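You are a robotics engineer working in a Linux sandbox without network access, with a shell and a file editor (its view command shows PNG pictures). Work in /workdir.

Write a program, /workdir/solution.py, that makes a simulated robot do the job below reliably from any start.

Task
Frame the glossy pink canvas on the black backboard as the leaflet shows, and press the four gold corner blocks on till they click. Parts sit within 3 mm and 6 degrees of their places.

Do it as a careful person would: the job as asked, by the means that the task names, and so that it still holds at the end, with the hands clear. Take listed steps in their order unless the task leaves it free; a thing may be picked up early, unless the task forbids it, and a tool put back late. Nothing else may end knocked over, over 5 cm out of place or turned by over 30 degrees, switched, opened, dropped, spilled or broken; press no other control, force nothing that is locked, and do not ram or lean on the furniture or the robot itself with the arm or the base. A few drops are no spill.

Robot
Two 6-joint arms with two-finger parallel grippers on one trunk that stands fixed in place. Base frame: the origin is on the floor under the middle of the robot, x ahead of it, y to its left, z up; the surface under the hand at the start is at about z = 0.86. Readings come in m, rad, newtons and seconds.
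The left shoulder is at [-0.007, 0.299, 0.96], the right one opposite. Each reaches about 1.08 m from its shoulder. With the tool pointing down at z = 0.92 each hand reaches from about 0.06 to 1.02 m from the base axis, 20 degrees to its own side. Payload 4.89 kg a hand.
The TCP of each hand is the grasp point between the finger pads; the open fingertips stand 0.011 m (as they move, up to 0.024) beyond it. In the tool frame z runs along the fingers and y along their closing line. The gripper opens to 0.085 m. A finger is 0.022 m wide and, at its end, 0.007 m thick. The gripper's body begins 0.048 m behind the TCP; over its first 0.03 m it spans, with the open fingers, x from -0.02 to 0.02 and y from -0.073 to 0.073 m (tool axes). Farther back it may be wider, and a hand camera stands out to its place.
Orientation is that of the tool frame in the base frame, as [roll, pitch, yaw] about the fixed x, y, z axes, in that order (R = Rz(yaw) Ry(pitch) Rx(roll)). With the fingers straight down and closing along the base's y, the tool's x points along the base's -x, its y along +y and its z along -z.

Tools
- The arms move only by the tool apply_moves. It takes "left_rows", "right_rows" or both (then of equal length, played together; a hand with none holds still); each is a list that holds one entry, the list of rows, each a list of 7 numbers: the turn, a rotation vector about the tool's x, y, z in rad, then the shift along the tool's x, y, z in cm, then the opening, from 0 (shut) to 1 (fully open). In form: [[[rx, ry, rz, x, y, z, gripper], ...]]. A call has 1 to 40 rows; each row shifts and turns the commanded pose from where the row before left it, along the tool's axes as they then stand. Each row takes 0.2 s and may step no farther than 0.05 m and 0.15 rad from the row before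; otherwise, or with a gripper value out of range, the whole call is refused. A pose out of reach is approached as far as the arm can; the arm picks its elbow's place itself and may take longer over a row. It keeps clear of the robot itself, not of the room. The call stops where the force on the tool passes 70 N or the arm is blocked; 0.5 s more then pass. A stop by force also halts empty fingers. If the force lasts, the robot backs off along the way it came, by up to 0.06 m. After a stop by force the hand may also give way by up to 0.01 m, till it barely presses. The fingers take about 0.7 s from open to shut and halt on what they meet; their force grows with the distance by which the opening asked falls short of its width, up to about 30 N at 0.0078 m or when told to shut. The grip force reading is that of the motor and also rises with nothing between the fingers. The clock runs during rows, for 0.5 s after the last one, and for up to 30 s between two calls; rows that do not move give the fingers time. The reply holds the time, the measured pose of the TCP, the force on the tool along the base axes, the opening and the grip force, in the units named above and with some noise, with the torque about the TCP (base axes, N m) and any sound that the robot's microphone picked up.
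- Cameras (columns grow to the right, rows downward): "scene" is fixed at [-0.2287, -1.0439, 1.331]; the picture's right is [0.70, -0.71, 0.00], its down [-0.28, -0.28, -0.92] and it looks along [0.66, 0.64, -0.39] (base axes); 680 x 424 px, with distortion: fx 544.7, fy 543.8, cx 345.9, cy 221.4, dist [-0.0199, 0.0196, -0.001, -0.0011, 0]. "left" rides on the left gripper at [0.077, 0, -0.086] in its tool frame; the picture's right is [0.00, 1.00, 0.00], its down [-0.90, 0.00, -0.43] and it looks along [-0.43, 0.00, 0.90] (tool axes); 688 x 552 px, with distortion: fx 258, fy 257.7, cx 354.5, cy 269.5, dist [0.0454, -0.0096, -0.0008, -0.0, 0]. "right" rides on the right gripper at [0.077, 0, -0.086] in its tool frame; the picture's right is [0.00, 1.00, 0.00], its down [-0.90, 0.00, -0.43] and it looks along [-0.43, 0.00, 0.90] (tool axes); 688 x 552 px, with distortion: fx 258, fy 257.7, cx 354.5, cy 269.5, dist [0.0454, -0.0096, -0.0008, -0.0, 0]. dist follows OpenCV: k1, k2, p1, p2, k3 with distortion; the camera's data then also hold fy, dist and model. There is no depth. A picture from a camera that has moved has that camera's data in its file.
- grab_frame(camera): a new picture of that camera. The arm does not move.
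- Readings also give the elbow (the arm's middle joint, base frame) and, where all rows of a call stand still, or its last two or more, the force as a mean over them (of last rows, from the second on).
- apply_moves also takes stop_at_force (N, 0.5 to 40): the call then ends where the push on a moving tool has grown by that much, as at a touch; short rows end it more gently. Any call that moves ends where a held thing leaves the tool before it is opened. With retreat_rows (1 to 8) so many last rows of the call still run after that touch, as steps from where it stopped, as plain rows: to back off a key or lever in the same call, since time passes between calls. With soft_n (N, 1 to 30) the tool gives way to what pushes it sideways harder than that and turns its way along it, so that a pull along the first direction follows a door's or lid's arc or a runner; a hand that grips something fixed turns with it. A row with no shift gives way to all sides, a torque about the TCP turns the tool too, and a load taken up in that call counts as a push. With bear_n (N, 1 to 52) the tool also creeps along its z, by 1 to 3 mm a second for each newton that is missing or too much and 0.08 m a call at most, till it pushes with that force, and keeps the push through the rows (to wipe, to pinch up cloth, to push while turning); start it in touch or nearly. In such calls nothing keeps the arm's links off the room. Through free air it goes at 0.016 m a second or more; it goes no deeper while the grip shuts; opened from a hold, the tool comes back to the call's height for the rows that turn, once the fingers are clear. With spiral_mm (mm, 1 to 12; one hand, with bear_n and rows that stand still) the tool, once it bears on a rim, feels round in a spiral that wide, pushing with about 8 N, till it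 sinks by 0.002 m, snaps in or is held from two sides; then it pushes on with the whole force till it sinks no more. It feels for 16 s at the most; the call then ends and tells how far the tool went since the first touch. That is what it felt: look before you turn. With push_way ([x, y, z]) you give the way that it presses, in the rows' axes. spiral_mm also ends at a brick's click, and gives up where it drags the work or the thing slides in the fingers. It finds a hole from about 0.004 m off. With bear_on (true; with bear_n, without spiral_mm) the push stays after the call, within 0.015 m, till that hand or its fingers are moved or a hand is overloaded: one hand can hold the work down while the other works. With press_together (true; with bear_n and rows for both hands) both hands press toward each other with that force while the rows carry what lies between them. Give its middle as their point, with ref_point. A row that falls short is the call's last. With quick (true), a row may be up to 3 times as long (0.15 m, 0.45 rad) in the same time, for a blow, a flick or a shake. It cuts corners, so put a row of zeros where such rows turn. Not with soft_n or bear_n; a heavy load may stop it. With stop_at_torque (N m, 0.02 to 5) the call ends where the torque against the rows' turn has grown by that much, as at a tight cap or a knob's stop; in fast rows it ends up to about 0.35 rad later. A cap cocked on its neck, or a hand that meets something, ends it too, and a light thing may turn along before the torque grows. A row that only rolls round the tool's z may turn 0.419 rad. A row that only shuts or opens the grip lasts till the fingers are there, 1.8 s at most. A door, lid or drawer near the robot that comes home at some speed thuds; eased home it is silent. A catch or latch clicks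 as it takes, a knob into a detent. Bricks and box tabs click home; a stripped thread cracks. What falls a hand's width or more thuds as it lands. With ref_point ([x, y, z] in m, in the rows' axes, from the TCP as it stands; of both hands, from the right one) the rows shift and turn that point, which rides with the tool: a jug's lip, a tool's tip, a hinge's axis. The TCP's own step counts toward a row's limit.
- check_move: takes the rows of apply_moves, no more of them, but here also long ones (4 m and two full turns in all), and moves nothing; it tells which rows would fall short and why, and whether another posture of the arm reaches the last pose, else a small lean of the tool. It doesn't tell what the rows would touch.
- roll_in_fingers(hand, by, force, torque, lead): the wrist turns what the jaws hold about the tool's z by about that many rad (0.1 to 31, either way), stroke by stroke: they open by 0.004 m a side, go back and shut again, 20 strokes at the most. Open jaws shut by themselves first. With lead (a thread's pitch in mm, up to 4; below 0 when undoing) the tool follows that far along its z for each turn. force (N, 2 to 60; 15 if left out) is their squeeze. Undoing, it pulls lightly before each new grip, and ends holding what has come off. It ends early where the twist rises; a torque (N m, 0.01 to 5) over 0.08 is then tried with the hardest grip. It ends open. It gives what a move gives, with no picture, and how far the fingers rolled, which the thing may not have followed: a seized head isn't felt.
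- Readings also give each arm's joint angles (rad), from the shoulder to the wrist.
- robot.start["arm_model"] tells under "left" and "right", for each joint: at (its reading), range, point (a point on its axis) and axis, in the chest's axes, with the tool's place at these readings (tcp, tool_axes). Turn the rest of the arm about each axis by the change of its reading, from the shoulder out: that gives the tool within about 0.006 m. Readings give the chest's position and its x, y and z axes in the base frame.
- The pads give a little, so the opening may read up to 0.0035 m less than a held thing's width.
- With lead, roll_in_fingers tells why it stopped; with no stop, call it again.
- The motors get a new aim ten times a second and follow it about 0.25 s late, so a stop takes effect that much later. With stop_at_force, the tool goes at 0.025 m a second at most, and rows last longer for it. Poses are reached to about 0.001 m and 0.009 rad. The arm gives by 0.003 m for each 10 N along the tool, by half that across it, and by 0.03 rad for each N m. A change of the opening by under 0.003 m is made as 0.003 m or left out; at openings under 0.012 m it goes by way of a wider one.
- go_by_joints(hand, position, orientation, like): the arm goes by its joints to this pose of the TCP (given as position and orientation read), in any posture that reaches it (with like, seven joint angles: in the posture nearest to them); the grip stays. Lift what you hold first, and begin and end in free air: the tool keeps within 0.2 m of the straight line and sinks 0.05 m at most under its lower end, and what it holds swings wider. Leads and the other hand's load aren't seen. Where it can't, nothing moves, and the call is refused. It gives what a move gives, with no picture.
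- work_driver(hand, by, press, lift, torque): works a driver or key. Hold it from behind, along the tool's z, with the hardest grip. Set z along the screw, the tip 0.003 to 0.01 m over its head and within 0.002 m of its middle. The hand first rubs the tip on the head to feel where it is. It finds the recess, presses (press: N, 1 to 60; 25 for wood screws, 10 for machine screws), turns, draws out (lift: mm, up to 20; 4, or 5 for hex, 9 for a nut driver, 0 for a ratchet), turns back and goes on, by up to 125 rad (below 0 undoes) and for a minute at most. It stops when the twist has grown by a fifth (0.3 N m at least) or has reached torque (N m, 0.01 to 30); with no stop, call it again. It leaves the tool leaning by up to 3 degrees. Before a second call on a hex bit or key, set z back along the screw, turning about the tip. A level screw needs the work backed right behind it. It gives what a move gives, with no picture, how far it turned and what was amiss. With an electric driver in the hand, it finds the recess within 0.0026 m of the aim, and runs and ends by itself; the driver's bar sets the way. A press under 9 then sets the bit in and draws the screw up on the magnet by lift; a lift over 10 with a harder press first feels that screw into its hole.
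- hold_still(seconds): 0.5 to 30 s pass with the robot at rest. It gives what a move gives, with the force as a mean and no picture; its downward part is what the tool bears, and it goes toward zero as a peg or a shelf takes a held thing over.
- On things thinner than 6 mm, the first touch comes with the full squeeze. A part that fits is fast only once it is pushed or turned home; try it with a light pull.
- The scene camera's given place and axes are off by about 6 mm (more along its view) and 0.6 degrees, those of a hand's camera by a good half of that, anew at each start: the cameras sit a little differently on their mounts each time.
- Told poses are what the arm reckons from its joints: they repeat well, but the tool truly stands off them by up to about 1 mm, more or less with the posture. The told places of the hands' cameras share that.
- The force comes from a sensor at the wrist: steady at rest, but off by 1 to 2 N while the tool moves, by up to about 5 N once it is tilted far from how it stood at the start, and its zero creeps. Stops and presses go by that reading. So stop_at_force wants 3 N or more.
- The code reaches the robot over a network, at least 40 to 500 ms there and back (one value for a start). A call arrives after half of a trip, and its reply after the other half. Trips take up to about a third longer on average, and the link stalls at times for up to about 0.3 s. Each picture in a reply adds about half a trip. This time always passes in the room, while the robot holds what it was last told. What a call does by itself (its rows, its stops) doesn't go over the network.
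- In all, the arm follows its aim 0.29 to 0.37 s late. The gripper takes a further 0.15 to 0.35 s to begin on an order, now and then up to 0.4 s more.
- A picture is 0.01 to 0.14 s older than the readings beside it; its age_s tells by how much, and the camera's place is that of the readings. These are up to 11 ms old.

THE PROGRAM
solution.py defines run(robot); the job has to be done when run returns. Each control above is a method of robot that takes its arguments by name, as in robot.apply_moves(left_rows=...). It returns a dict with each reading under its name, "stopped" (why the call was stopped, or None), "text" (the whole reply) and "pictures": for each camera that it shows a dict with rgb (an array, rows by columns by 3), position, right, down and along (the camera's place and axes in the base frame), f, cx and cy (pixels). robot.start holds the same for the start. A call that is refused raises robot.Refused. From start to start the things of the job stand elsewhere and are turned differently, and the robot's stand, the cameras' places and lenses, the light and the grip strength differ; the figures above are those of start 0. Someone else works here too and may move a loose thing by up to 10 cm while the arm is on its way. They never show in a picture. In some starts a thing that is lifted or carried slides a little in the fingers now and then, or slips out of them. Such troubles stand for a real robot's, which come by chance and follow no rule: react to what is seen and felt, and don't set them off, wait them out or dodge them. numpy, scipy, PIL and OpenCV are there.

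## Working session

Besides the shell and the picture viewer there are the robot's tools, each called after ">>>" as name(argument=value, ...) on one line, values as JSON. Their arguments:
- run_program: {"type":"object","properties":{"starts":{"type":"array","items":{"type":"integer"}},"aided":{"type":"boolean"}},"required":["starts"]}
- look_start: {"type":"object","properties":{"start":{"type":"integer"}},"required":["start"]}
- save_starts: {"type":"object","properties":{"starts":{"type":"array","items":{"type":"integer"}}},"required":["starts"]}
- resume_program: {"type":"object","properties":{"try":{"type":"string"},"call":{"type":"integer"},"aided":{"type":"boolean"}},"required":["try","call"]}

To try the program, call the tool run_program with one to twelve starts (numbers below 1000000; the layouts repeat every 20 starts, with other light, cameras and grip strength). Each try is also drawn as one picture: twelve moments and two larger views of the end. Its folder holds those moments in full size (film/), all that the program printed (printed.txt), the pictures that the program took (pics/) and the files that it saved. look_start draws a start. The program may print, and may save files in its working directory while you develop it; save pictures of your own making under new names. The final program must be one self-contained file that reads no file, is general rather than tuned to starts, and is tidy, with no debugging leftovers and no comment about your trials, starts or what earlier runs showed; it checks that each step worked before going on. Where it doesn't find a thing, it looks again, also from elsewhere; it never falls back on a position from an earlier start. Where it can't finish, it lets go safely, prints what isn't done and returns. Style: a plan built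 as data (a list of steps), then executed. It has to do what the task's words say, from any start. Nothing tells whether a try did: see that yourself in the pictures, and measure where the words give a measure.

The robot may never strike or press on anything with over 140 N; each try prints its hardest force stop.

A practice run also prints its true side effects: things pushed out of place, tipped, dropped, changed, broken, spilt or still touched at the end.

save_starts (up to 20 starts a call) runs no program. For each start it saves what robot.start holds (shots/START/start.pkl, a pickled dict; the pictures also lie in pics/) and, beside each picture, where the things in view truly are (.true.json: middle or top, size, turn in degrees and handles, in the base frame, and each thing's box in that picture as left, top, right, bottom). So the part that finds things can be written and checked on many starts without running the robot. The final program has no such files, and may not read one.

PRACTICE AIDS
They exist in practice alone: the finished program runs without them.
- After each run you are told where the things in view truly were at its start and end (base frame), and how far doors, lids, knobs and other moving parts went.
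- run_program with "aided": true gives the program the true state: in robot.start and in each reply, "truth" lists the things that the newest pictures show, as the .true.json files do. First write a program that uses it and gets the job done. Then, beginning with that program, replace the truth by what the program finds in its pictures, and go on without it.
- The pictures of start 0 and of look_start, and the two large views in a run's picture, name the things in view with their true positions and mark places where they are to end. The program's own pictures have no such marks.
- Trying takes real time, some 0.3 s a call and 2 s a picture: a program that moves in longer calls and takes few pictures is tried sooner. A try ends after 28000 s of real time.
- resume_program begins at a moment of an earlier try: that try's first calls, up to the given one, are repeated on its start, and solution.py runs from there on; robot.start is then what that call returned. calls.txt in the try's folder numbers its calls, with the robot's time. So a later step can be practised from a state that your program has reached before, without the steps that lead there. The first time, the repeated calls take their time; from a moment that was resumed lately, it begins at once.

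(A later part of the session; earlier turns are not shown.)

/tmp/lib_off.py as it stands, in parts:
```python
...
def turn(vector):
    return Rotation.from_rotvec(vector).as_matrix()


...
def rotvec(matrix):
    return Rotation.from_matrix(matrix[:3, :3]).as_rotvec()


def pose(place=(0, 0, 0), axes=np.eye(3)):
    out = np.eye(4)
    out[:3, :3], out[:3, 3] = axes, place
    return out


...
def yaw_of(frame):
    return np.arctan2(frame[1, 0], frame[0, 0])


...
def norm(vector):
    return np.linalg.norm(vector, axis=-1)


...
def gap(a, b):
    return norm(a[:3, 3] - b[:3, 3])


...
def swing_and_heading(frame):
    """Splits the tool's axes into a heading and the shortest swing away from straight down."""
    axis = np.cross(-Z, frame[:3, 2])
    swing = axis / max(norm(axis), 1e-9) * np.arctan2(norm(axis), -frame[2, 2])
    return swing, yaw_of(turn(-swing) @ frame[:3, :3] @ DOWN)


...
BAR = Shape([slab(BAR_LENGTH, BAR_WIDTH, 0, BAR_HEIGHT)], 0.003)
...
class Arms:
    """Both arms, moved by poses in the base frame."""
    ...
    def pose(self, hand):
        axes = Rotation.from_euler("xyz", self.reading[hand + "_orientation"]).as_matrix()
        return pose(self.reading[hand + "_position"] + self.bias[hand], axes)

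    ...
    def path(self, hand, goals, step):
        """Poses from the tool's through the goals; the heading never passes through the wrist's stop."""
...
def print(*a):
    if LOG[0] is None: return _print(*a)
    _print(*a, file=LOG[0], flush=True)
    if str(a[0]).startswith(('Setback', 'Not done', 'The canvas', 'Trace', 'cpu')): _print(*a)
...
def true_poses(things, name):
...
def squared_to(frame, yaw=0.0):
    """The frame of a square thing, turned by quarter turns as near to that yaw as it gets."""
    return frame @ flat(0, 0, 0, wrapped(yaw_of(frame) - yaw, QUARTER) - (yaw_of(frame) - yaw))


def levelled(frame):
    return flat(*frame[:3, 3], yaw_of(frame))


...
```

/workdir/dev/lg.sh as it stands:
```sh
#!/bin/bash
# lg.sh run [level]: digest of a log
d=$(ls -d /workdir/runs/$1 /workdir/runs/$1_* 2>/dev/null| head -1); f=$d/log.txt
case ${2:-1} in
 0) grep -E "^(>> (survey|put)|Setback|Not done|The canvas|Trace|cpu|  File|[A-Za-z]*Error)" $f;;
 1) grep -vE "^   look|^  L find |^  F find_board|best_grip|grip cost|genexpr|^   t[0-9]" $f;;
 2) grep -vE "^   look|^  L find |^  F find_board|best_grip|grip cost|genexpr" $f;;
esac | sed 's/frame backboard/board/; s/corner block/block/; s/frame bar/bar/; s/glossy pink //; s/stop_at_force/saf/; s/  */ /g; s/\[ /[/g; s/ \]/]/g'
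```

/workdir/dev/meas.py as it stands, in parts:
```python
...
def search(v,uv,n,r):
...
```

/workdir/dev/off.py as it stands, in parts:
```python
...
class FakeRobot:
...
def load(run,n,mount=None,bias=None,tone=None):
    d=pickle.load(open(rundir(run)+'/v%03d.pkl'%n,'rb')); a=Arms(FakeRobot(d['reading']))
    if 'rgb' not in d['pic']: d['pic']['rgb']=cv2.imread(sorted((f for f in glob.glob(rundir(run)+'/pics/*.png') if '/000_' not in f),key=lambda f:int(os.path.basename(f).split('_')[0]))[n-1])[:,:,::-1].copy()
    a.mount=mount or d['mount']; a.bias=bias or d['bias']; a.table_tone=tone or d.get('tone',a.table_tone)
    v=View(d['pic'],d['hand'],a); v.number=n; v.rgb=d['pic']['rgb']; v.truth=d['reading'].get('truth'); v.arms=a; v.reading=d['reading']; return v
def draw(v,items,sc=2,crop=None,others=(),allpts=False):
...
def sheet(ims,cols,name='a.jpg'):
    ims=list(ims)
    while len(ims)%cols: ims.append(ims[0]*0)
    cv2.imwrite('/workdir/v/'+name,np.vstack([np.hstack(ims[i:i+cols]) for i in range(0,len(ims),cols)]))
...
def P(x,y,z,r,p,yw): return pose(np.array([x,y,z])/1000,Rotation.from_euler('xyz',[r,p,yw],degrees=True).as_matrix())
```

```bash
cd /workdir; dev/lg.sh 012_start5 2 | awk '/>> set_part/{n++} n>=5' | head -62 | cut -c1-200
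```

```text
>> set_part [-91. -91. 8.5] rpy[0. 0. 0.] t303 call 164
>> pick [566.3 241.8 872.3] rpy[-13.4 77. 35.7] t303 call 164
 t309 c165 r [361.7 -420.1 1179.7] e[1.7 -0.1 -0.3] F[0.4, 0.1, -0.2] op 29.3
 t313 c166 l [564.2 239.3 986.2] e[0.3 0.6 0.2] F[-0.2, -0.4, 1.5] op 36.4
 L sight block [68] 0.83 n116 [569.6 244.5 867.8] rpy[-0.7 68.7 49.7] moved 6.1 9.2 err [2.5 2. 1.2] T -130.0 73
 t315 c168 l [568. 242.1 933.4] e[0.1 -0.1 0.3] F[0.2, 0.1, 1.8] op 36.4
 L sight block [69] 0.74 n132 [568.2 243.5 868.6] rpy[-0.7 70.7 49.3] moved 1.9 2.0 err [1.5 1.1 1.] T -130.0 73
 t316 c170 l [569.1 244. 923.1] e[0.1 -0.1 -0.7] F[0.3, -0.4, 2.3] op 36.4
 t319 c171 l [575.2 252.2 896.3] e[-0.7 -0.3 0.5] F[-0.7, -0.3, 1.1] op 36.4 saf
 t320 c172 l [575.2 252.3 896.3] e[0. 0.1 0.] F[-0.9, -0.3, 1.3] op 20.0
 t322 c173 l [566.2 241.3 933.5] e[0.4 0.1 -0.1] F[0.3, 0.2, 1.4] op 20.0
 L regard block [70] 0.81 n53 [557.9 230.8 907.1] rpy[-0.2 74.1 50.3] moved 2.5 3.3 err [0.3 -0.1 -0.1] T -128.0 73
>> hand_over left t322 call 174
 t329 c175 l [510.7 285.5 969.8] e[0.4 -0.8 0.5] F[-1.6, -0.7, -0.5] op 20.0
 L regard block [71] 0.78 n51 [511. 284.9 939.7] rpy[-0.6 47.3 -90.1] moved 1.4 0.3 err [0.2 -1.1 1.] T 91.0 47
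 t335 c177 r [513.1 161.2 1054.8] e[0.8 -0.1 1.] F[0.3, -1.3, 0.7] op 50.1
 t337 c178 r [512. 209. 1009.4] e[0.2 -0.1 -0.3] F[1.3, -1.6, 0.3] op 50.1
 L regard block [73, 72] 0.70 n134 [510.8 285.1 939.7] rpy[-0.9 47.6 -90.1] moved 0.4 0.4 err [0.2 -0.9 0.9] T 90.0 47
 L hand_over block [72] 0.69 n83 [511. 285.6 939.3] rpy[-1.1 47.8 -90.1] moved 0.6 0.3 err [0.5 -0.5 0.5] T 90.0 47
 t341 c181 r [512.5 235.1 985.3] e[0.3 -0.1 0.1] F[0.9, -1.9, 0.8] op 50.1 saf
 t343 c182 r [512.4 235.1 985.3] e[-0.1 0. 0.] F[0.3, -1.9, 1.2] op 30.0
 t345 c183 l [510.6 285.6 969.7] e[0. 0.1 0.5] F[-1.8, -0.4, -0.2] op 42.0
 t346 c184 l [510.9 338. 1017.3] e[0.4 0.6 0.6] F[-2.0, -0.7, -0.5] op 42.0
 t351 c185 l [360. 419.2 1179.9] e[-0. -0.8 -0.1] F[-0.5, -0.7, 1.4] op 42.0
>> insert right [-91. -91. 8.5] rpy[0. 0. 0.] t351 call 185
 t355 c186 r [384.2 -30.8 1003.3] e[1.1 -0.6 0.4] F[0.9, 0.7, -0.9] op 30.0
 L regard block [74] 0.68 n78 [382.3 -30.4 936.4] rpy[-0.6 -0.3 -96.6] moved 2.3 0.7 err [-0.4 -0.2 2.9] T 84.0 1
 F sight_board board [74] 0.88 n307 [490.1 53.6 860.6] rpy[0. -0.1 -7.1] err [0.1 -0.4 0.6] T -7.0 0
 t357 c188 r [384.4 -30.6 1002.] e[0.3 -0.1 0.2] F[0.5, 0.5, -0.8] op 30.0
 t361 c189 r [383.2 -29.9 955.3] e[-0.9 0.6 0.5] F[0.4, 0.4, -0.7] op 30.0 saf
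 L regard block [75] 0.74 n78 [382.9 -30.5 888.] rpy[0.4 -0.6 -97.1] moved 1.2 0.3 err [-0.3 -0.2 2.5] T 83.0 2
 F sight_board board [75] 0.87 n249 [490.5 53.6 860.5] rpy[0. -0.2 -7.] err [0.5 -0.4 0.5] T -7.0 0
 t364 c191 r [389.2 -25.6 955.2] e[-0.5 0.1 0.3] F[0.3, 0.1, -0.8] op 30.0 saf
 L regard block [76] 0.78 n78 [388.3 -24.7 889.] rpy[-0.1 -0.3 -97.1] moved 1.5 0.1 err [-0.6 0.4 3.5] T 83.0 1
 F sight_board board [76] 0.86 n277 [490.6 53.8 861.3] rpy[0.1 -0.1 -7.1] err [0.5 -0.2 1.3] T -7.0 0
 t366 c193 r [390.1 -26.6 954.2] e[0.3 -0.1 -0.4] F[-1.9, 0.8, 0.3] op 30.0 saf
 L regard block [77] 0.77 n78 [388.3 -25.1 887.6] rpy[-0.3 0.3 -97.3] moved 0.9 0.2 err [-0.5 0.8 3.1] T 83.0 1
 F sight_board board [77] 0.88 n283 [490.3 53.7 860.2] rpy[0.2 -0.1 -7.] err [0.3 -0.3 0.2] T -7.0 0
 t368 c195 r [389.8 -26.5 953.2] e[-0.5 0.2 21.4] F[-0.1, 0.2, -0.6] op 30.0 saf stopped in row 3
 t372 c196 r [391.7 -26.4 938.7] e[1.9 0.1 -14.5] F[0.0, -0.2, 0.6] op 30.0 bear_n spiral_mm the right tool went since the first touch: [0.0014, -0.0003, -0.0143] heard: snap stopped in row 10 (right 
 L regard block [78] 0.74 n80 [385.3 -24.8 870.8] rpy[-5.4 -0.1 -97.] moved 4.4 4.7 err [-2. 0.9 1.2] T 83.0 0
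 F sight_board board [78] 0.89 n203 [491.6 54.4 860.5] rpy[0. -0.1 -6.8] err [0.6 0.4 0.5] T -7.0 0
 t375 c198 r [391.6 -26.4 954.9] e[-0.1 0. -2.8] F[0.8, 0.5, -8.0] op 30.0
 t377 c199 r [384.8 -31.4 1004.2] e[-1.2 -0.6 2.3] F[0.8, -0.4, -8.0] op 30.8
 L regard block [79] 0.49 n90 [361.2 -30.7 948.] rpy[-19.7 -0.4 -96.5] moved 20.8 14.3 err [-7.2 0.4 11.8] T 84.0 16
 F sight_board board [79] 0.28 n308 [490.6 49.9 859.3] rpy[-0.2 -0. -8.4] err [22.6 2.9 -35.7] T -7.0 16
 L sight_board board [79] 0.37 n291 [486.1 41.6 858.5] rpy[-0.3 1.2 -4.9] moved 9.4 3.7 err [18.4 -5.3 -36.5] T -7.0 16
Setback while trying to set the near right block: the backboard is not where it was.
>> free_hands t377 call 200
>> put_down right t377 call 200
 t385 c201 r [492.2 -199.7 993.8] e[0.6 0.3 0.9] F[-0.2, 0.2, 0.0] op 30.8 heard: pop
 t390 c202 r [492.3 -200.3 932.9] e[0.7 -0.3 16.] F[0.3, -0.5, 0.9] op 30.8 saf stopped in row 2
 t400 c203 r [732.8 158.6 994.7] e[1.2 -1.4 1.8] F[0.2, -0.7, -0.3] op 30.8
 t405 c204 r [731.1 159.1 932.5] e[-0.5 -0.9 15.6] F[0.6, -0.5, 0.9] op 30.8 saf stopped in row 2
 t408 c205 r [651.6 160.4 992.4] e[0. 0.4 -0.5] F[0.8, -0.4, -0.1] op 30.8
 t413 c206 r [652.2 159.5 932.5] e[0.6 -0.5 15.6] F[0.2, -0.8, 0.9] op 30.8 saf stopped in row 2
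 t415 c207 r [652.2 159.4 932.4] e[0. -0.1 -0.1] F[0.4, -0.7, 0.2] op 47.2
 t416 c208 r [652.2 142.3 979.6] e[0.2 -0.2 0.1] F[0.4, -0.7, -0.3] op 47.2
 t420 c209 r [651.1 142.9 1198.9] e[291.1 562.9 18.9] F[0.4, -0.4, -0.1] op 47.2 right hand out of reach, approached as far as the arm can: row 12 (row 12: joint 3 at its end (1 is at the shoulder); s
Setback while trying to clear the hands: the right hand does not reach its place.
>> free_hands t420 call 209
 t421 c210 r [649. 140.5 1196.9] e[289. 560.5 16.9] F[0.6, -0.1, 0.0] op 47.2 right hand out of reach, approached as far as the arm can: row 4 (row 4: joint 3 at its end (1 is at the shoulder); short 
```

```bash
cd /workdir; for s in 1 2 4 5 6 7 8 9; do grep "L regard" runs/012_start$s/log.txt | sed "s/^/$s /"; done > /tmp/reg.txt; wc -l /tmp/reg.txt; python3 - <<'E'
import re,numpy as np
rows=[]
for l in open('/tmp/reg.txt'):
    m=re.search(r'moved ([\d.]+) ([\d.]+) err \[(.*?)\]',l)
    if not m: continue
    e=np.array(m[3].split(),float); rows.append(('bar' in l,float(m[1]),float(m[2]),e,l))
for b in (True,False):
    E=np.array([r[3] for r in rows if r[0]==b]); print(b,len(E),'median',np.median(E,0),'p90 abs',np.percentile(abs(E),90,0))
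for r in rows:
    if np.linalg.norm(r[3][:2])>2.8 or abs(r[3][2])>4 or r[2]>3.5: print(re.sub(' +',' ',r[4]).replace('L regard ','').replace('frame ','').replace('corner ','').strip()[:150])
E
```

```text
316 /tmp/reg.txt
True 176 median [ 0.2 -0.1  0. ] p90 abs [1.3  0.9  1.75]
False 140 median [ 0.1 -0.3  1.2] p90 abs [1.5  1.71 2.4 ]
1 block [81] 0.70 n77 [495.2 226.4 938.4] rpy[ -0.3 43.7 -90.5] moved 1.1 0.1 err [-0.8 -3.3 -0. ] T 90.0 45
1 block [84] 0.66 n78 [ 571.1 -102.3 932.2] rpy[-3.7 0.3 0.2] moved 3.4 3.6 err [-0.8 1.5 0.6] T -180.0 1
1 block [93] 0.81 n60 [527.6 184.4 917.2] rpy[103. 81.4 101.3] moved 5.4 9.0 err [ 0.1 0.6 -0.8] T -88.0 90
5 block [78] 0.74 n80 [385.3 -24.8 870.8] rpy[ -5.4 -0.1 -97. ] moved 4.4 4.7 err [-2. 0.9 1.2] T 83.0 0
5 block [79] 0.49 n90 [361.2 -30.7 948. ] rpy[-19.7 -0.4 -96.5] moved 20.8 14.3 err [-7.2 0.4 11.8] T 84.0 16
7 block [89] 0.83 n53 [380.1 389.8 908.3] rpy[ 0.8 84.7 -3.4] moved 5.2 7.6 err [ 1.4 0.6 -1. ] T 176.0 84
7 block [160] 0.71 n82 [348.4 86.9 877.4] rpy[ -3.9 0.2 -89.3] moved 8.0 3.9 err [-4.6 1.8 6.8] T 91.0 1
7 block [161] 0.74 n80 [350.9 90.4 938.2] rpy[ 0.2 0.2 -89.2] moved 9.1 4.0 err [0.7 0.3 1.7] T 91.0 2
8 bar [57] 0.91 n54 [318.4 23. 874.5] rpy[ -0.5 -8. -89. ] moved 10.0 8.0 err [ 0.6 11.2 5.3] T -88.0 1
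8 bar [58] 0.88 n53 [315.8 22.4 929.9] rpy[ -0.1 1.4 -89.1] moved 7.8 9.2 err [ 0.8 6.8 -2.1] T -89.0 0
8 bar [59] 0.81 n55 [315.4 14.7 885.9] rpy[ 0. -0.2 -88.8] moved 1.7 0.2 err [ 1.3 7.8 -1.1] T -89.0 1
8 bar [60] 0.86 n61 [319.4 21.8 886. ] rpy[ -0.2 -3. -89. ] moved 7.0 3.3 err [ 1.5 16. 0.9] T -89.0 1
8 bar [61] 0.85 n63 [319.9 18.6 887.2] rpy[ -0. -3.1 -88.8] moved 2.2 1.4 err [ 0.9 17.8 2.2] T -89.0 0
8 bar [62] 0.76 n63 [320.3 18. 886.2] rpy[ -0.1 -3.4 -88.9] moved 1.4 1.0 err [ 1.3 18.4 0.2] T -89.0 1
8 bar [63] 0.84 n65 [322.8 16.2 880.8] rpy[ 0.6 -2. -88. ] moved 3.4 1.3 err [ 1.5 22. -2.2] T -88.0 2
8 block [79] 0.71 n79 [636. 181.7 919.3] rpy[-175.6 83.9 40.6] moved 3.8 4.1 err [ 0.1 -1. -1.7] T -145.0 97
8 block [91] 0.68 n79 [647.6 243.3 918.4] rpy[-179.5 83.4 22.1] moved 3.3 3.6 err [-0.7 -0.1 -1.9] T -163.0 98
9 bar [64] 0.84 n59 [ 434.9 -128.7 886.6] rpy[ 0.2 -5.4 -5. ] moved 9.8 5.4 err [-12.2 0.5 1.5] T -5.0 1
9 bar [65] 0.96 n51 [ 445.2 -134.3 951.1] rpy[ 0.1 -0.8 -4.8] moved 10.2 4.6 err [-0.1 -0.3 0.1] T -4.0 1
9 block [75] 0.71 n77 [473.7 195.2 937.7] rpy[ -0.5 44.7 -90.9] moved 1.6 0.9 err [ 0.6 -2.9 -0. ] T 87.0 46
9 block [86] 0.78 n81 [652. -26.3 906.8] rpy[ 0.6 81.6 -114.7] moved 0.7 0.8 err [-1.1 -2.8 -1. ] T 64.0 84
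9 block [87] 0.73 n81 [472.6 195.3 937.7] rpy[ 0.2 47.7 -90.3] moved 1.0 2.0 err [ 0.4 -2.8 -0.1] T 90.0 50
9 block [99] 0.71 n80 [460.4 400. 907.4] rpy[ 1.2 82.3 -103.7] moved 3.9 3.8 err [-0.9 -2.3 -1.8] T 75.0 84
```

```bash
cd /workdir; dev/lg.sh 012_start8 2 | grep -B12 -A32 "regard bar \[57\]" | cut -c1-170; cat > /tmp/a.py <<'E'
exec(open('/workdir/dev/off.py').read())
ims=[]
for run,n,T in (('012_start8',57,P(318.4,23,874.5,-.5,-8,-89)),('012_start8',60,P(319.4,21.8,886,-.2,-3,-89)),('012_start9',64,P(434.9,-128.7,886.6,.2,-5.4,-5))):
    v=load(run,n)
    tp=min(true_poses(v.truth,'frame bar'),key=lambda t:gap(t,T))
    ims.append(draw(v,[(BAR,T),(BAR,tp)],2,crop=(240,60,470,480)))
sheet(ims,3)
E
python3 /tmp/a.py
```

```text
 t263 c131 r [313.1 11.5 994.7] e[0.1 -1. 0.3] F[0.2, -0.1, -0.2] op 17.9
 t267 c132 r [313.6 11.7 943.9] e[0.6 -0.8 -0.5] F[-0.2, -0.1, 0.8] op 17.9 saf
 L regard bar [54] 0.90 n49 [314.1 11.6 885.1] rpy[0.2 0.2 -88.9] moved 1.3 0.1 err [2. -0.5 0.1] T -89.0 0
 F sight_board board [54] 0.91 n135 [408.9 13.8 860.6] rpy[-0.3 -0. 1.2] err [1.9 -0.2 0.6] T 1.0 0
 t270 c134 r [317.6 12.6 943.7] e[-0. 0.4 -0.1] F[-0.6, -0.2, 0.7] op 17.9 saf
 L regard bar [55] 0.90 n49 [317.9 11.2 884.7] rpy[-0.1 -1.2 -88.5] moved 0.6 0.8 err [1.9 -0.3 -0.3] T -88.0 0
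 F sight_board board [55] 0.92 n129 [408.9 13.8 860.5] rpy[-0.3 -0.1 1.2] err [1.8 -0.1 0.5] T 1.0 0
 t272 c136 r [317.4 12.4 943.9] e[-0.1 0.3 0.] F[-0.4, -0.3, 0.3] op 17.9 saf
 L regard bar [56] 0.90 n49 [317.8 11.9 885.2] rpy[0. -0.6 -89.] moved 0.4 0.4 err [1.8 -0.8 0.2] T -89.0 1
 F sight_board board [56] 0.93 n140 [409. 13.9 860.5] rpy[-0.3 -0.2 1.1] err [2. -0. 0.5] T 1.0 0
 t275 c138 r [317.5 11.6 938.3] e[-0.1 -0.4 13.9] F[-0.1, -1.7, -0.9] op 17.9 saf stopped in row 4
 t293 c139 r [319. 14.9 927.3] e[1.5 3.3 -11.] F[-7.0, 1.1, 7.3] op 17.9 bear_n spiral_mm the right tool went since the first touch: [0.002, 0.0022, -0.0005]
 L regard bar [57] 0.91 n54 [318.4 23. 874.5] rpy[-0.5 -8. -89.] moved 10.0 8.0 err [0.6 11.2 5.3] T -88.0 1
 F sight_board board [57] 0.68 n85 [408.1 16. 862.5] rpy[0. -0.3 0.3] err [0. -1. 2.5] T 1.0 0
 L sight_board board [57] 0.97 n86 [409.8 17.1 860.6] rpy[-0.3 -0.3 1.2] moved 2.8 1.0 err [1.7 0.2 0.6] T 1.0 0
 t299 c141 r [320.5 14.4 941.2] e[1.5 -0.5 -2.1] F[-0.5, 0.1, -0.5] op 17.9
 t301 c142 r [315.7 14.6 990.5] e[0.2 0.3 -0.7] F[-0.4, 0.0, -0.1] op 17.9
 L regard bar [58] 0.88 n53 [315.8 22.4 929.9] rpy[-0.1 1.4 -89.1] moved 7.8 9.2 err [0.8 6.8 -2.1] T -89.0 0
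 F sight_board board [58] 0.92 n236 [411.1 16.6 860.7] rpy[-0.4 -0.2 1.2] err [1.1 -0.3 0.7] T 1.0 0
 t304 c144 r [315.1 9.4 996.] e[0.1 0.9 0.3] F[-0.1, 0.4, -0.3] op 17.9
 t308 c145 r [315.1 7.8 945.2] e[0.1 -0.7 -0.5] F[-0.3, -0.1, 0.1] op 17.9 saf
 L regard bar [59] 0.81 n55 [315.4 14.7 885.9] rpy[0. -0.2 -88.8] moved 1.7 0.2 err [1.3 7.8 -1.1] T -89.0 1
 F sight_board board [59] 0.91 n135 [411. 16.6 860.5] rpy[-0.5 -0.1 1.2] err [1. -0.2 0.5] T 1.0 0
 t311 c147 r [319.4 7.5 943.8] e[-0.4 -0.1 -0.4] F[-0.2, -0.4, 0.1] op 17.9 saf
 L regard bar [60] 0.86 n61 [319.4 21.8 886.] rpy[-0.2 -3. -89.] moved 7.0 3.3 err [1.5 16. 0.9] T -89.0 1
 F sight_board board [60] 0.96 n117 [411.2 17.1 860.5] rpy[-0.5 -0.1 1.2] err [1.1 0.2 0.4] T 1.0 0
 t314 c149 r [319.8 1. 943.7] e[-0.3 3.1 1.9] F[-0.9, -1.2, 1.7] op 17.9 saf stopped in row 4
 L regard bar [61] 0.85 n63 [319.9 18.6 887.2] rpy[-0. -3.1 -88.8] moved 2.2 1.4 err [0.9 17.8 2.2] T -89.0 0
 F sight_board board [61] 0.96 n113 [411.2 16.9 860.7] rpy[-0.5 -0. 1.2] err [1.2 0.1 0.7] T 1.0 0
 t316 c151 r [320. 0.5 943.7] e[-0.1 6.1 3.1] F[-0.4, -0.5, 0.0] op 17.9 saf stopped in row 3
 L regard bar [62] 0.76 n63 [320.3 18. 886.2] rpy[-0.1 -3.4 -88.9] moved 1.4 1.0 err [1.3 18.4 0.2] T -89.0 1
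 F sight_board board [62] 0.97 n115 [411.2 16.6 860.9] rpy[-0.6 0. 1.3] err [1.1 -0.3 0.9] T 1.0 0
 t319 c153 r [320.2 -3.4 944.6] e[0.2 2.9 2.9] F[-0.1, -0.5, 2.0] op 17.9 saf stopped in row 3
 t320 c154 r [320.4 -3. 943.4] e[0.4 3.3 20.7] F[-0.4, -0.1, 0.6] op 17.9 saf stopped in row 2
 t338 c155 r [322. -5.9 940.3] e[1.6 -2.9 -3.1] F[4.1, 0.2, 10.0] op 17.9 bear_n spiral_mm the right tool went since the first touch: [0.0018, -0.0036, -0.0012]
 L regard bar [63] 0.84 n65 [322.8 16.2 880.8] rpy[0.6 -2. -88.] moved 3.4 1.3 err [1.5 22. -2.2] T -88.0 2
 F sight_board board [63] 0.97 n116 [411.1 16.6 860.6] rpy[-0.6 0.2 1.3] err [1.1 -0.3 0.6] T 1.0 0
 t341 c157 r [320.3 -6.5 952.6] e[-1.7 -0.6 -3.7] F[-0.1, -0.1, 0.3] op 17.9
 t344 c158 r [315.1 -7. 1002.7] e[-0.2 -0.4 0.1] F[-0.2, -0.3, 0.1] op 17.9
 L regard bar [64] 0.97 n51 [315.1 -6.4 943.6] rpy[-0.2 -1.5 -88.1] moved 21.3 0.7 err [1.2 0.1 -1.4] T -88.0 2
 F sight_board board [64] 0.90 n297 [411.1 16.7 860.6] rpy[-0.3 -0.1 1.3] err [2. -0.2 0.6] T 1.0 0
 t346 c160 r [315. 13.8 994.4] e[0.1 1.2 0.3] F[0.0, -0.4, 0.2] op 17.9
 t350 c161 r [315.1 12.1 944.6] e[0.2 -0.5 0.5] F[-0.2, -0.3, 0.1] op 17.9 saf
 L regard bar [65] 0.87 n49 [315.8 14. 886.6] rpy[0.1 0.2 -88.6] moved 1.2 0.2 err [1.8 -0.1 -0.4] T -89.0 0
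 F sight_board board [65] 0.92 n147 [410.9 16.5 860.8] rpy[-0.6 -0. 1.2] err [1.9 -0.3 0.8] T 1.0 0
```

View /workdir/v/a.jpg

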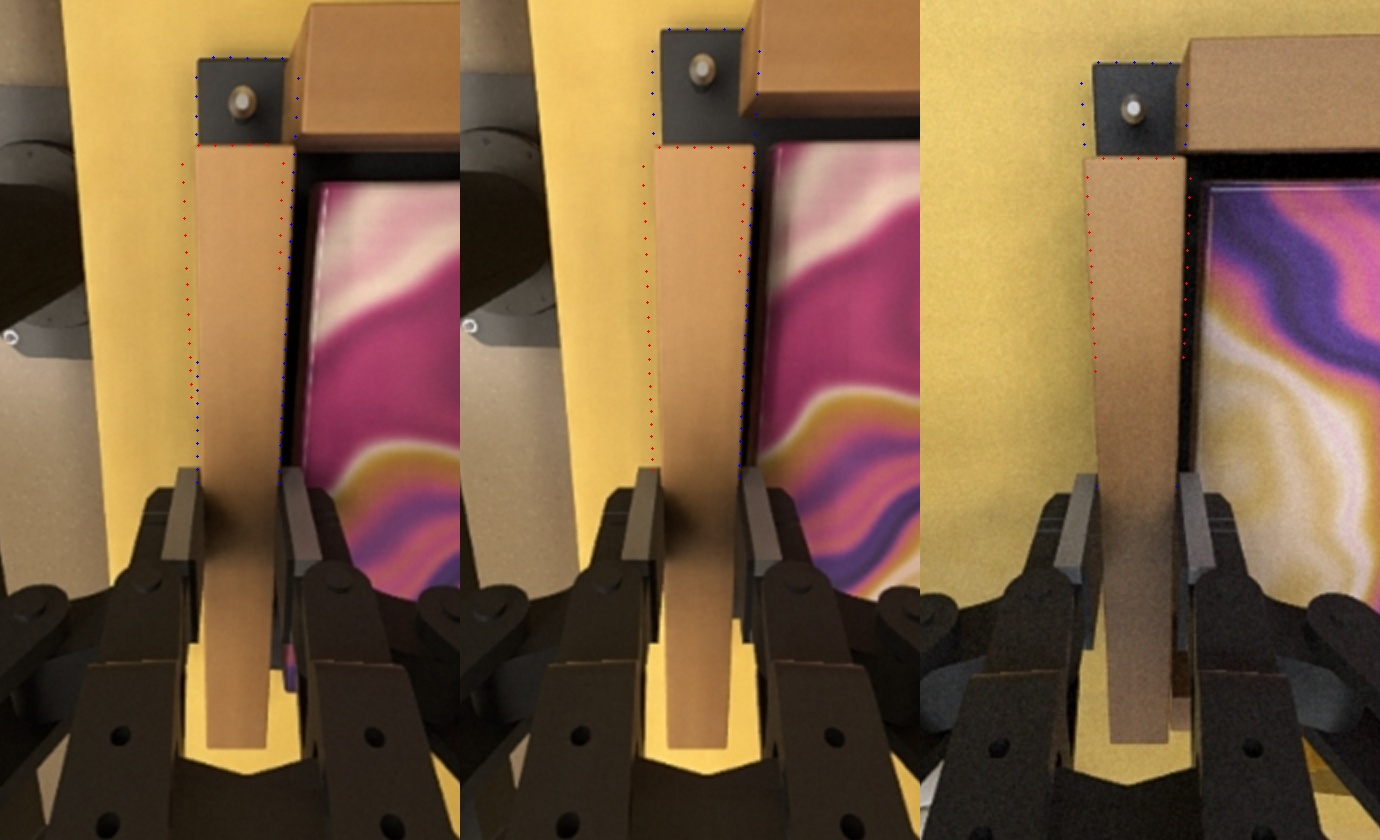

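```bash
cd /workdir; python3 - <<'E'
import re,glob
for f in sorted(glob.glob('runs/012_*/log.txt')):
    cur=None
    for l in open(f):
        if l.startswith('>> insert'):
            cur=[f[5:15], re.sub(' +',' ',l[10:]).split('rpy')[0]]
        elif l.startswith('>> sits') or l.startswith('Setback'):
            if cur: print(*cur); cur=None
        elif cur is not None:
            m=re.search(r'e\[(.*?)\] F\[(.*?)\]',l)
            if 'spiral' in l:
                w=re.search(r'touch: \[(.*?)\]',l); cur.append('SP['+(','.join('%.1f'%(float(x)*1000) for x in w[1].split(',')) if w else '-')+']'+('snap' if 'snap' in l else ''))
            elif 'stopped in row' in l: cur.append('stop%.0f'%float(m[1].split()[2])+('snap' if 'snap' in l else ''))
E
cat dev/t3.py
```

```text
012_start1 right [ 0. 91. 8.5]  stop2
012_start1 right [91. 0. 8.5]  stop6
012_start1 right [-91. 0. 8.5]  stop3
012_start1 right [ 0. -91. 8.5]  stop4
012_start1 right [-91. -91. 8.5]  stop19 SP[-4.0,3.3,0.1]
012_start1 right [ 91. -91. 8.5]  stop6
012_start1 right [91. 91. 8.5]  stop20 SP[1.1,-0.5,-12.7]
012_start1 right [-91. 91. 8.5]  stop22 SP[0.4,0.9,-15.1]snap
012_start2 right [ 0. 91. 8.5]  stop5
012_start2 right [91. 0. 8.5]  stop3
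012_start2 right [-91. 0. 8.5]  stop4
012_start2 right [ 0. -91. 8.5]  stop3
012_start4 right [ 0. 91. 8.5]  stop4
012_start4 right [91. 0. 8.5]  stop3
012_start4 right [-91. 0. 8.5]  stop15 SP[-0.6,0.0,-10.4]
012_start5 right [ 0. 91. 8.5]  stop2
012_start5 right [91. 0. 8.5]  stop12 SP[0.5,1.0,-10.1]
012_start5 right [-91. 0. 8.5]  stop4
012_start5 right [ 0. -91. 8.5]  stop3
012_start5 right [-91. -91. 8.5]  stop21 SP[1.4,-0.3,-14.3]snap
012_start6 right [ 0. 91. 8.5]  stop2
012_start6 right [91. 0. 8.5] 
012_start6 right [-91. 0. 8.5]  stop13 SP[-0.9,1.7,-1.8]
012_start6 right [ 0. -91. 8.5]  stop13 SP[-6.6,0.4,-2.0]
012_start6 right [-91. -91. 8.5]  stop21 SP[1.3,1.3,-0.1]
012_start7 right [ 0. 91. 8.5]  stop15 SP[1.5,-2.9,-0.5]
012_start7 right [91. 0. 8.5]  stop3
012_start7 right [-91. 0. 8.5]  stop4
012_start7 right [ 0. -91. 8.5]  stop4
012_start7 right [-91. -91. 8.5]  stop1 stop1 stop1 stop8
012_start7 right [ 91. -91. 8.5]  stop5
012_start7 right [91. 91. 8.5]  stop6
012_start7 right [-91. 91. 8.5]  stop7 stop7
012_start8 right [ 0. 91. 8.5]  stop6
012_start8 right [91. 0. 8.5]  stop6
012_start8 right [-91. 0. 8.5]  stop14 SP[2.0,2.2,-0.5] stop2 stop3 stop3 stop21 SP[1.8,-3.6,-1.2]
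012_start8 right [ 0. -91. 8.5]  stop5
012_start8 right [-91. -91. 8.5]  stop6
012_start8 right [ 91. -91. 8.5]  stop6
012_start8 right [91. 91. 8.5]  stop7
012_start9 right [ 0. 91. 8.5]  stop12 SP[2.0,0.6,-1.5]
012_start9 right [91. 0. 8.5] 
012_start9 right [-91. 0. 8.5]  stop3
012_start9 right [ 0. -91. 8.5]  stop17 SP[-0.1,0.9,-3.4]
012_start9 right [-91. -91. 8.5]  stop19 SP[1.6,-1.5,-0.1]
012_start9 right [ 91. -91. 8.5]  stop6
012_start9 right [91. 91. 8.5]  stop5
012_start9 right [-91. 91. 8.5]  stop21 SP[0.5,0.7,-12.9]
import re as _re
src=''.join(open('/workdir/dev/'+f).read() for f in ('p1_geom.py','p2_vision.py','p2b_find.py','p3_arms.py','hooks.py'))
o=open('/workdir/dev/off.py').read().split('\n'); exec(o[0]); exec(src); exec('\n'.join(o[4:]))
D,W=(0.003, 0.0015, 0.002, 0.008, 0.03, 0.008), (0.03, 0, 0.01, 0, 0.5, 0)
rng=np.random.default_rng(1)
for l in open('/workdir/runs/011_start0/printed.txt'):
    m=_re.match(r'  L regard (frame bar|corner block) \[(\d+)\] \S+ \[(.*?)\] rpy\[(.*?)\]',l)
    if not m or int(m[2]) not in (57,59,66,68,84,86,92,93,94,96,98,104,105,108,109): continue
    n=int(m[2]); v=load('011',n); S=BAR if 'bar' in m[1] else BLOCK; T=P(*map(float,m[3].split()),*map(float,m[4].split()))
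    if n==109: T=P(571.5,-283.5,889.3,0,0,-89)
    if n==94: T=P(493.4,44.7,940.9,-.3,47.1,-89.8)
    pv=v.tool@pose(Z*.018)
    a=locate([v],[(S,ITSELF)],T,pv,D); t=time.time(); b=locate([v],[(S,ITSELF)],T,pv,D,wide=W); t=time.time()-t
    out=[]
    for k in range(5):
        ch=rng.uniform(-1,1,6)*(.012 if S is BLOCK else .025,0,.004,0,.25,0); T2=nudged(pv,ch)@inverse(pv)@a.pose
        c=locate([v],[(S,ITSELF)],T2,pv,D,wide=W); d=inverse(a.pose)@c.pose; out.append('%.1f/%.1f(%.0f)'%(norm(d[:3,3])*1000,np.degrees(norm(rotvec(d))),c.support))
    print(n,m[1][-3:],'%.2f n%d s%.0f'%(a.share,a.points,a.support),'wide: %.1fmm s%.0f %.1fs'%(gap(a.pose,b.pose)*1000,b.support,t),*out)
```

```bash
cd /workdir; cat > /tmp/a.py <<'E'
exec(open('/workdir/dev/off.py').read())
def pp(l):
    m=re.search(r'n\d+ \[(.*?)\] rpy\[(.*?)\]',l); return P(*map(float,m[1].split()),*map(float,m[2].split()))
for f in sorted(glob.glob('/workdir/runs/012_*/log.txt')):
    cur=None
    for l in open(f):
        if l.startswith('>> insert'):
            m=re.search(r'\[(.*?)\] rpy\[(.*?)\]',l); seat=P(*map(float,m[1].split()),*map(float,m[2].split())); cur=[]; 
        elif l.startswith('>> sits') or l.startswith('Setback'):
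            if cur:
                k=[i for i,c in enumerate(cur) if isinstance(c,str)]
                print(f[18:24], 'blk' if seat[0,3]*seat[1,3] else 'bar', '|'.join(c if isinstance(c,str) else '%.1f,%.1f,%.1f r%.1f,%.1f,%.1f'%tuple(c) for i,c in enumerate(cur) if isinstance(c,str) or i==len(cur)-1 or isinstance(cur[i+1],str)))
            cur=None
        elif cur is not None:
            if 'L regard' in l: part=pp(l); n=int(re.search(r'\[(\d+)',l)[1])
            elif 'F sight_board' in l:
                d=pickle.load(open(os.path.dirname(f)+'/v%03d.pkl'%n,'rb')); tool=Arms(FakeRobot(d['reading'])).pose(d['hand'])
                goal=pp(l)@seat; R=turn(Z*swing_and_heading(tool)[1])
                rv=rotvec(squared_to(levelled(goal),yaw_of(part))[:3,:3].T@part[:3,:3]); rv=R.T@part[:3,:3]@rv
                cur.append(np.r_[R.T@(part[:3,3]-goal[:3,3])*1000,np.degrees(rv)])
            elif 'spiral' in l: cur[-1]+='S'
            elif 'stopped in row' in l: cur.append('stop%.0f'%float(re.search(r'e\[(.*?)\]',l)[1].split()[2]))
E
python3 /tmp/a.py | sort -k2,2 -s | cut -c1-230
```

```text
start1 bar -0.3,-0.4,16.3 r0.3,-0.4,-0.3|stop2|1.0,-0.1,-1.1 r-0.0,-0.9,-0.1
start1 bar 0.8,0.0,17.7 r0.0,-0.8,-0.2|stop6|0.5,-0.0,2.5 r0.1,-0.5,0.3
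start1 bar -0.6,0.2,14.9 r0.3,0.2,-0.2|stop3|-1.3,0.2,0.0 r0.2,0.6,-0.0
start1 bar -0.3,-0.3,17.3 r-0.4,-0.1,-0.2|stop4|0.4,-0.4,0.7 r-0.0,-0.6,0.1
start2 bar -0.4,-0.2,16.3 r0.1,0.2,0.3|stop5|0.3,0.3,3.0 r0.4,-0.3,0.3
start2 bar 0.3,-0.5,17.2 r-0.2,-0.6,-0.2|stop3|0.3,0.6,-0.4 r0.1,-0.1,-0.1
start2 bar -0.3,-0.2,15.9 r0.5,-0.0,-0.1|stop4|0.4,0.1,1.4 r-0.1,0.0,-0.1
start2 bar -0.5,-0.1,15.9 r0.1,0.1,-0.1|stop3|0.6,-0.1,-0.2 r0.0,0.0,0.0
start4 bar 0.3,0.0,16.1 r-0.1,-0.1,0.2|stop4|-0.1,0.2,1.3 r-0.1,0.3,0.1
start4 bar -0.3,-0.3,15.3 r0.1,-0.3,-0.1|stop3|0.6,-0.3,0.0 r-0.2,-0.6,-0.1
start4 bar -0.1,0.4,15.6 r-0.0,0.1,-0.2|stop15S|-0.2,-0.6,1.0 r0.1,0.1,0.3
start5 bar -0.2,-0.2,15.9 r-0.0,-0.5,-0.0|stop2|0.4,0.2,-0.7 r-0.0,-0.9,-0.3
start5 bar -0.5,-0.5,15.4 r-0.2,0.2,0.3|stop12S|1.2,0.3,0.4 r0.2,-0.3,-0.2
start5 bar -0.3,-0.5,16.6 r0.2,-0.5,0.0|stop4|0.1,-0.1,0.7 r0.1,0.1,-0.0
start5 bar 0.2,0.2,15.7 r-0.2,-0.1,-0.2|stop3|0.1,-0.2,0.6 r0.0,0.2,-0.3
start6 bar 0.5,-0.1,16.0 r-0.1,-0.2,-0.0|stop2|0.4,-0.0,-1.7 r-0.0,-0.8,-0.1
start6 bar 0.3,-0.0,-1.0 r0.1,-0.6,0.1
start6 bar -0.5,0.1,16.6 r0.0,0.2,-0.2|stop13S|-0.7,0.1,-0.6 r0.2,0.5,-0.5
start6 bar 0.2,0.4,16.1 r0.4,-0.1,0.3|stop13S|-9.1,-1.3,0.9 r0.1,0.6,-1.3
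start7 bar -0.3,-0.2,16.1 r0.1,-0.2,-0.3|stop15S|0.5,-0.3,2.2 r0.5,-0.5,-0.1
start7 bar -0.1,-0.4,15.7 r-0.1,0.0,-0.1|stop3|0.1,0.5,0.3 r0.1,-0.3,0.1
start7 bar -0.2,0.2,15.1 r-0.1,0.4,0.1|stop4|-0.0,-0.4,1.5 r-0.0,0.4,-0.2
start7 bar 0.1,-0.6,16.1 r0.0,0.1,-0.2|stop4|0.1,-0.3,0.5 r-0.5,-0.2,-0.0
start8 bar 0.1,-0.3,16.6 r-0.3,-0.6,0.4|stop6|0.4,0.4,3.9 r-0.1,-0.2,-0.0
start8 bar 0.0,-0.4,15.5 r-0.0,0.2,0.1|stop6|0.5,0.3,1.9 r0.1,-0.1,0.0
start8 bar 0.3,-0.2,16.5 r-0.0,-0.6,-0.1|stop14S|-6.5,-0.7,17.2 r-0.2,-3.0,-0.2|stop2|-3.5,-0.2,18.0 r-0.0,-3.1,-0.0|stop3|-3.4,0.2,16.8 r-0.1,-3.4,-0.2|stop3|stop21S|-0.0,0.3,-1.9 r-0.1,-0.2,0.2
start8 bar -0.5,-0.1,16.7 r-0.0,0.6,0.0|stop5|0.4,-0.4,2.2 r-0.2,-0.2,0.1
start9 bar -0.2,0.0,15.2 r-0.0,0.3,-0.0|stop12S|0.2,-0.9,-2.6 r0.6,0.3,-0.1
start9 bar 0.3,-0.3,-1.5 r0.2,-0.3,0.0
start9 bar -0.3,-0.0,16.2 r0.3,0.4,-0.2|stop3|0.0,-0.3,0.3 r-0.4,0.3,0.0
start9 bar 0.5,0.6,16.7 r0.1,-0.6,-0.1|stop17S|1.0,-0.0,-0.8 r-0.2,-1.1,-0.5
start1 blk -0.2,0.5,18.6 r0.0,0.0,0.1|stop19S|-1.3,0.4,3.9 r-0.3,0.5,2.5
start1 blk -0.1,0.1,18.1 r0.0,0.3,0.2|stop6|-0.7,-0.2,4.3 r-0.2,-2.1,-0.4
start1 blk -0.3,0.3,18.2 r0.0,0.0,0.2|stop20S|-1.1,0.4,3.7 r-0.9,1.3,0.4
start1 blk -0.7,0.7,19.5 r-0.2,-0.0,-0.2|stop22S|-1.8,0.8,4.6 r-1.3,1.5,-0.1
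start5 blk -0.6,0.4,19.4 r0.3,0.3,-0.3|stop21S|-25.4,-7.1,79.9 r-0.2,19.7,1.8
start6 blk -0.2,-0.7,20.1 r-0.1,0.0,-0.3|stop21S|-1.0,1.0,3.9 r-0.1,1.5,-1.7
start7 blk -4.9,-4.8,19.8 r0.2,-0.1,-0.1|stop1|-4.1,-4.1,19.7 r0.3,-0.0,-0.1|stop1|-3.2,-3.5,20.2 r0.0,0.2,-0.2|stop1|-2.6,-2.5,19.4 r-0.3,-0.1,-0.3|stop8|-0.9,-1.0,5.3 r0.0,0.1,0.1
start7 blk -0.4,0.3,19.4 r0.0,0.5,-0.1|stop5|0.2,-0.4,2.2 r-0.2,-1.8,-0.2
start7 blk -0.2,0.3,19.3 r-0.1,-0.2,-0.3|stop6|-0.6,0.5,3.1 r0.4,0.5,0.1
start7 blk -0.4,-0.7,20.4 r-0.1,0.3,-0.0|stop7|-0.4,-0.8,19.4 r0.2,-0.1,0.2|stop7|-0.3,-0.2,3.5 r0.3,0.1,0.3
start8 blk -0.5,-0.5,18.2 r-0.3,0.2,-0.0|stop6|-0.5,-0.2,3.8 r-0.1,-0.3,-0.2
start8 blk 0.0,-0.4,19.9 r-0.1,-0.3,-0.1|stop6|-0.2,-0.3,2.3 r-0.1,0.1,-0.0
start8 blk -0.2,-0.3,19.8 r-0.1,0.0,-0.3|stop7|0.0,0.6,2.8 r0.1,0.1,-0.4
start9 blk 0.1,0.7,18.4 r0.4,0.0,-0.5|stop19S|-0.3,0.2,3.0 r0.7,1.3,-1.3
start9 blk 0.3,0.3,18.4 r0.3,-0.0,-0.1|stop6|-0.1,-0.2,3.4 r0.2,-1.7,0.1
start9 blk -0.4,0.2,19.7 r0.1,0.2,0.2|stop5|-0.2,0.4,2.1 r0.1,0.1,0.2
start9 blk -0.1,0.6,18.5 r0.4,0.0,-0.2|stop21S|-0.9,0.3,4.3 r-1.0,1.0,-0.4
```

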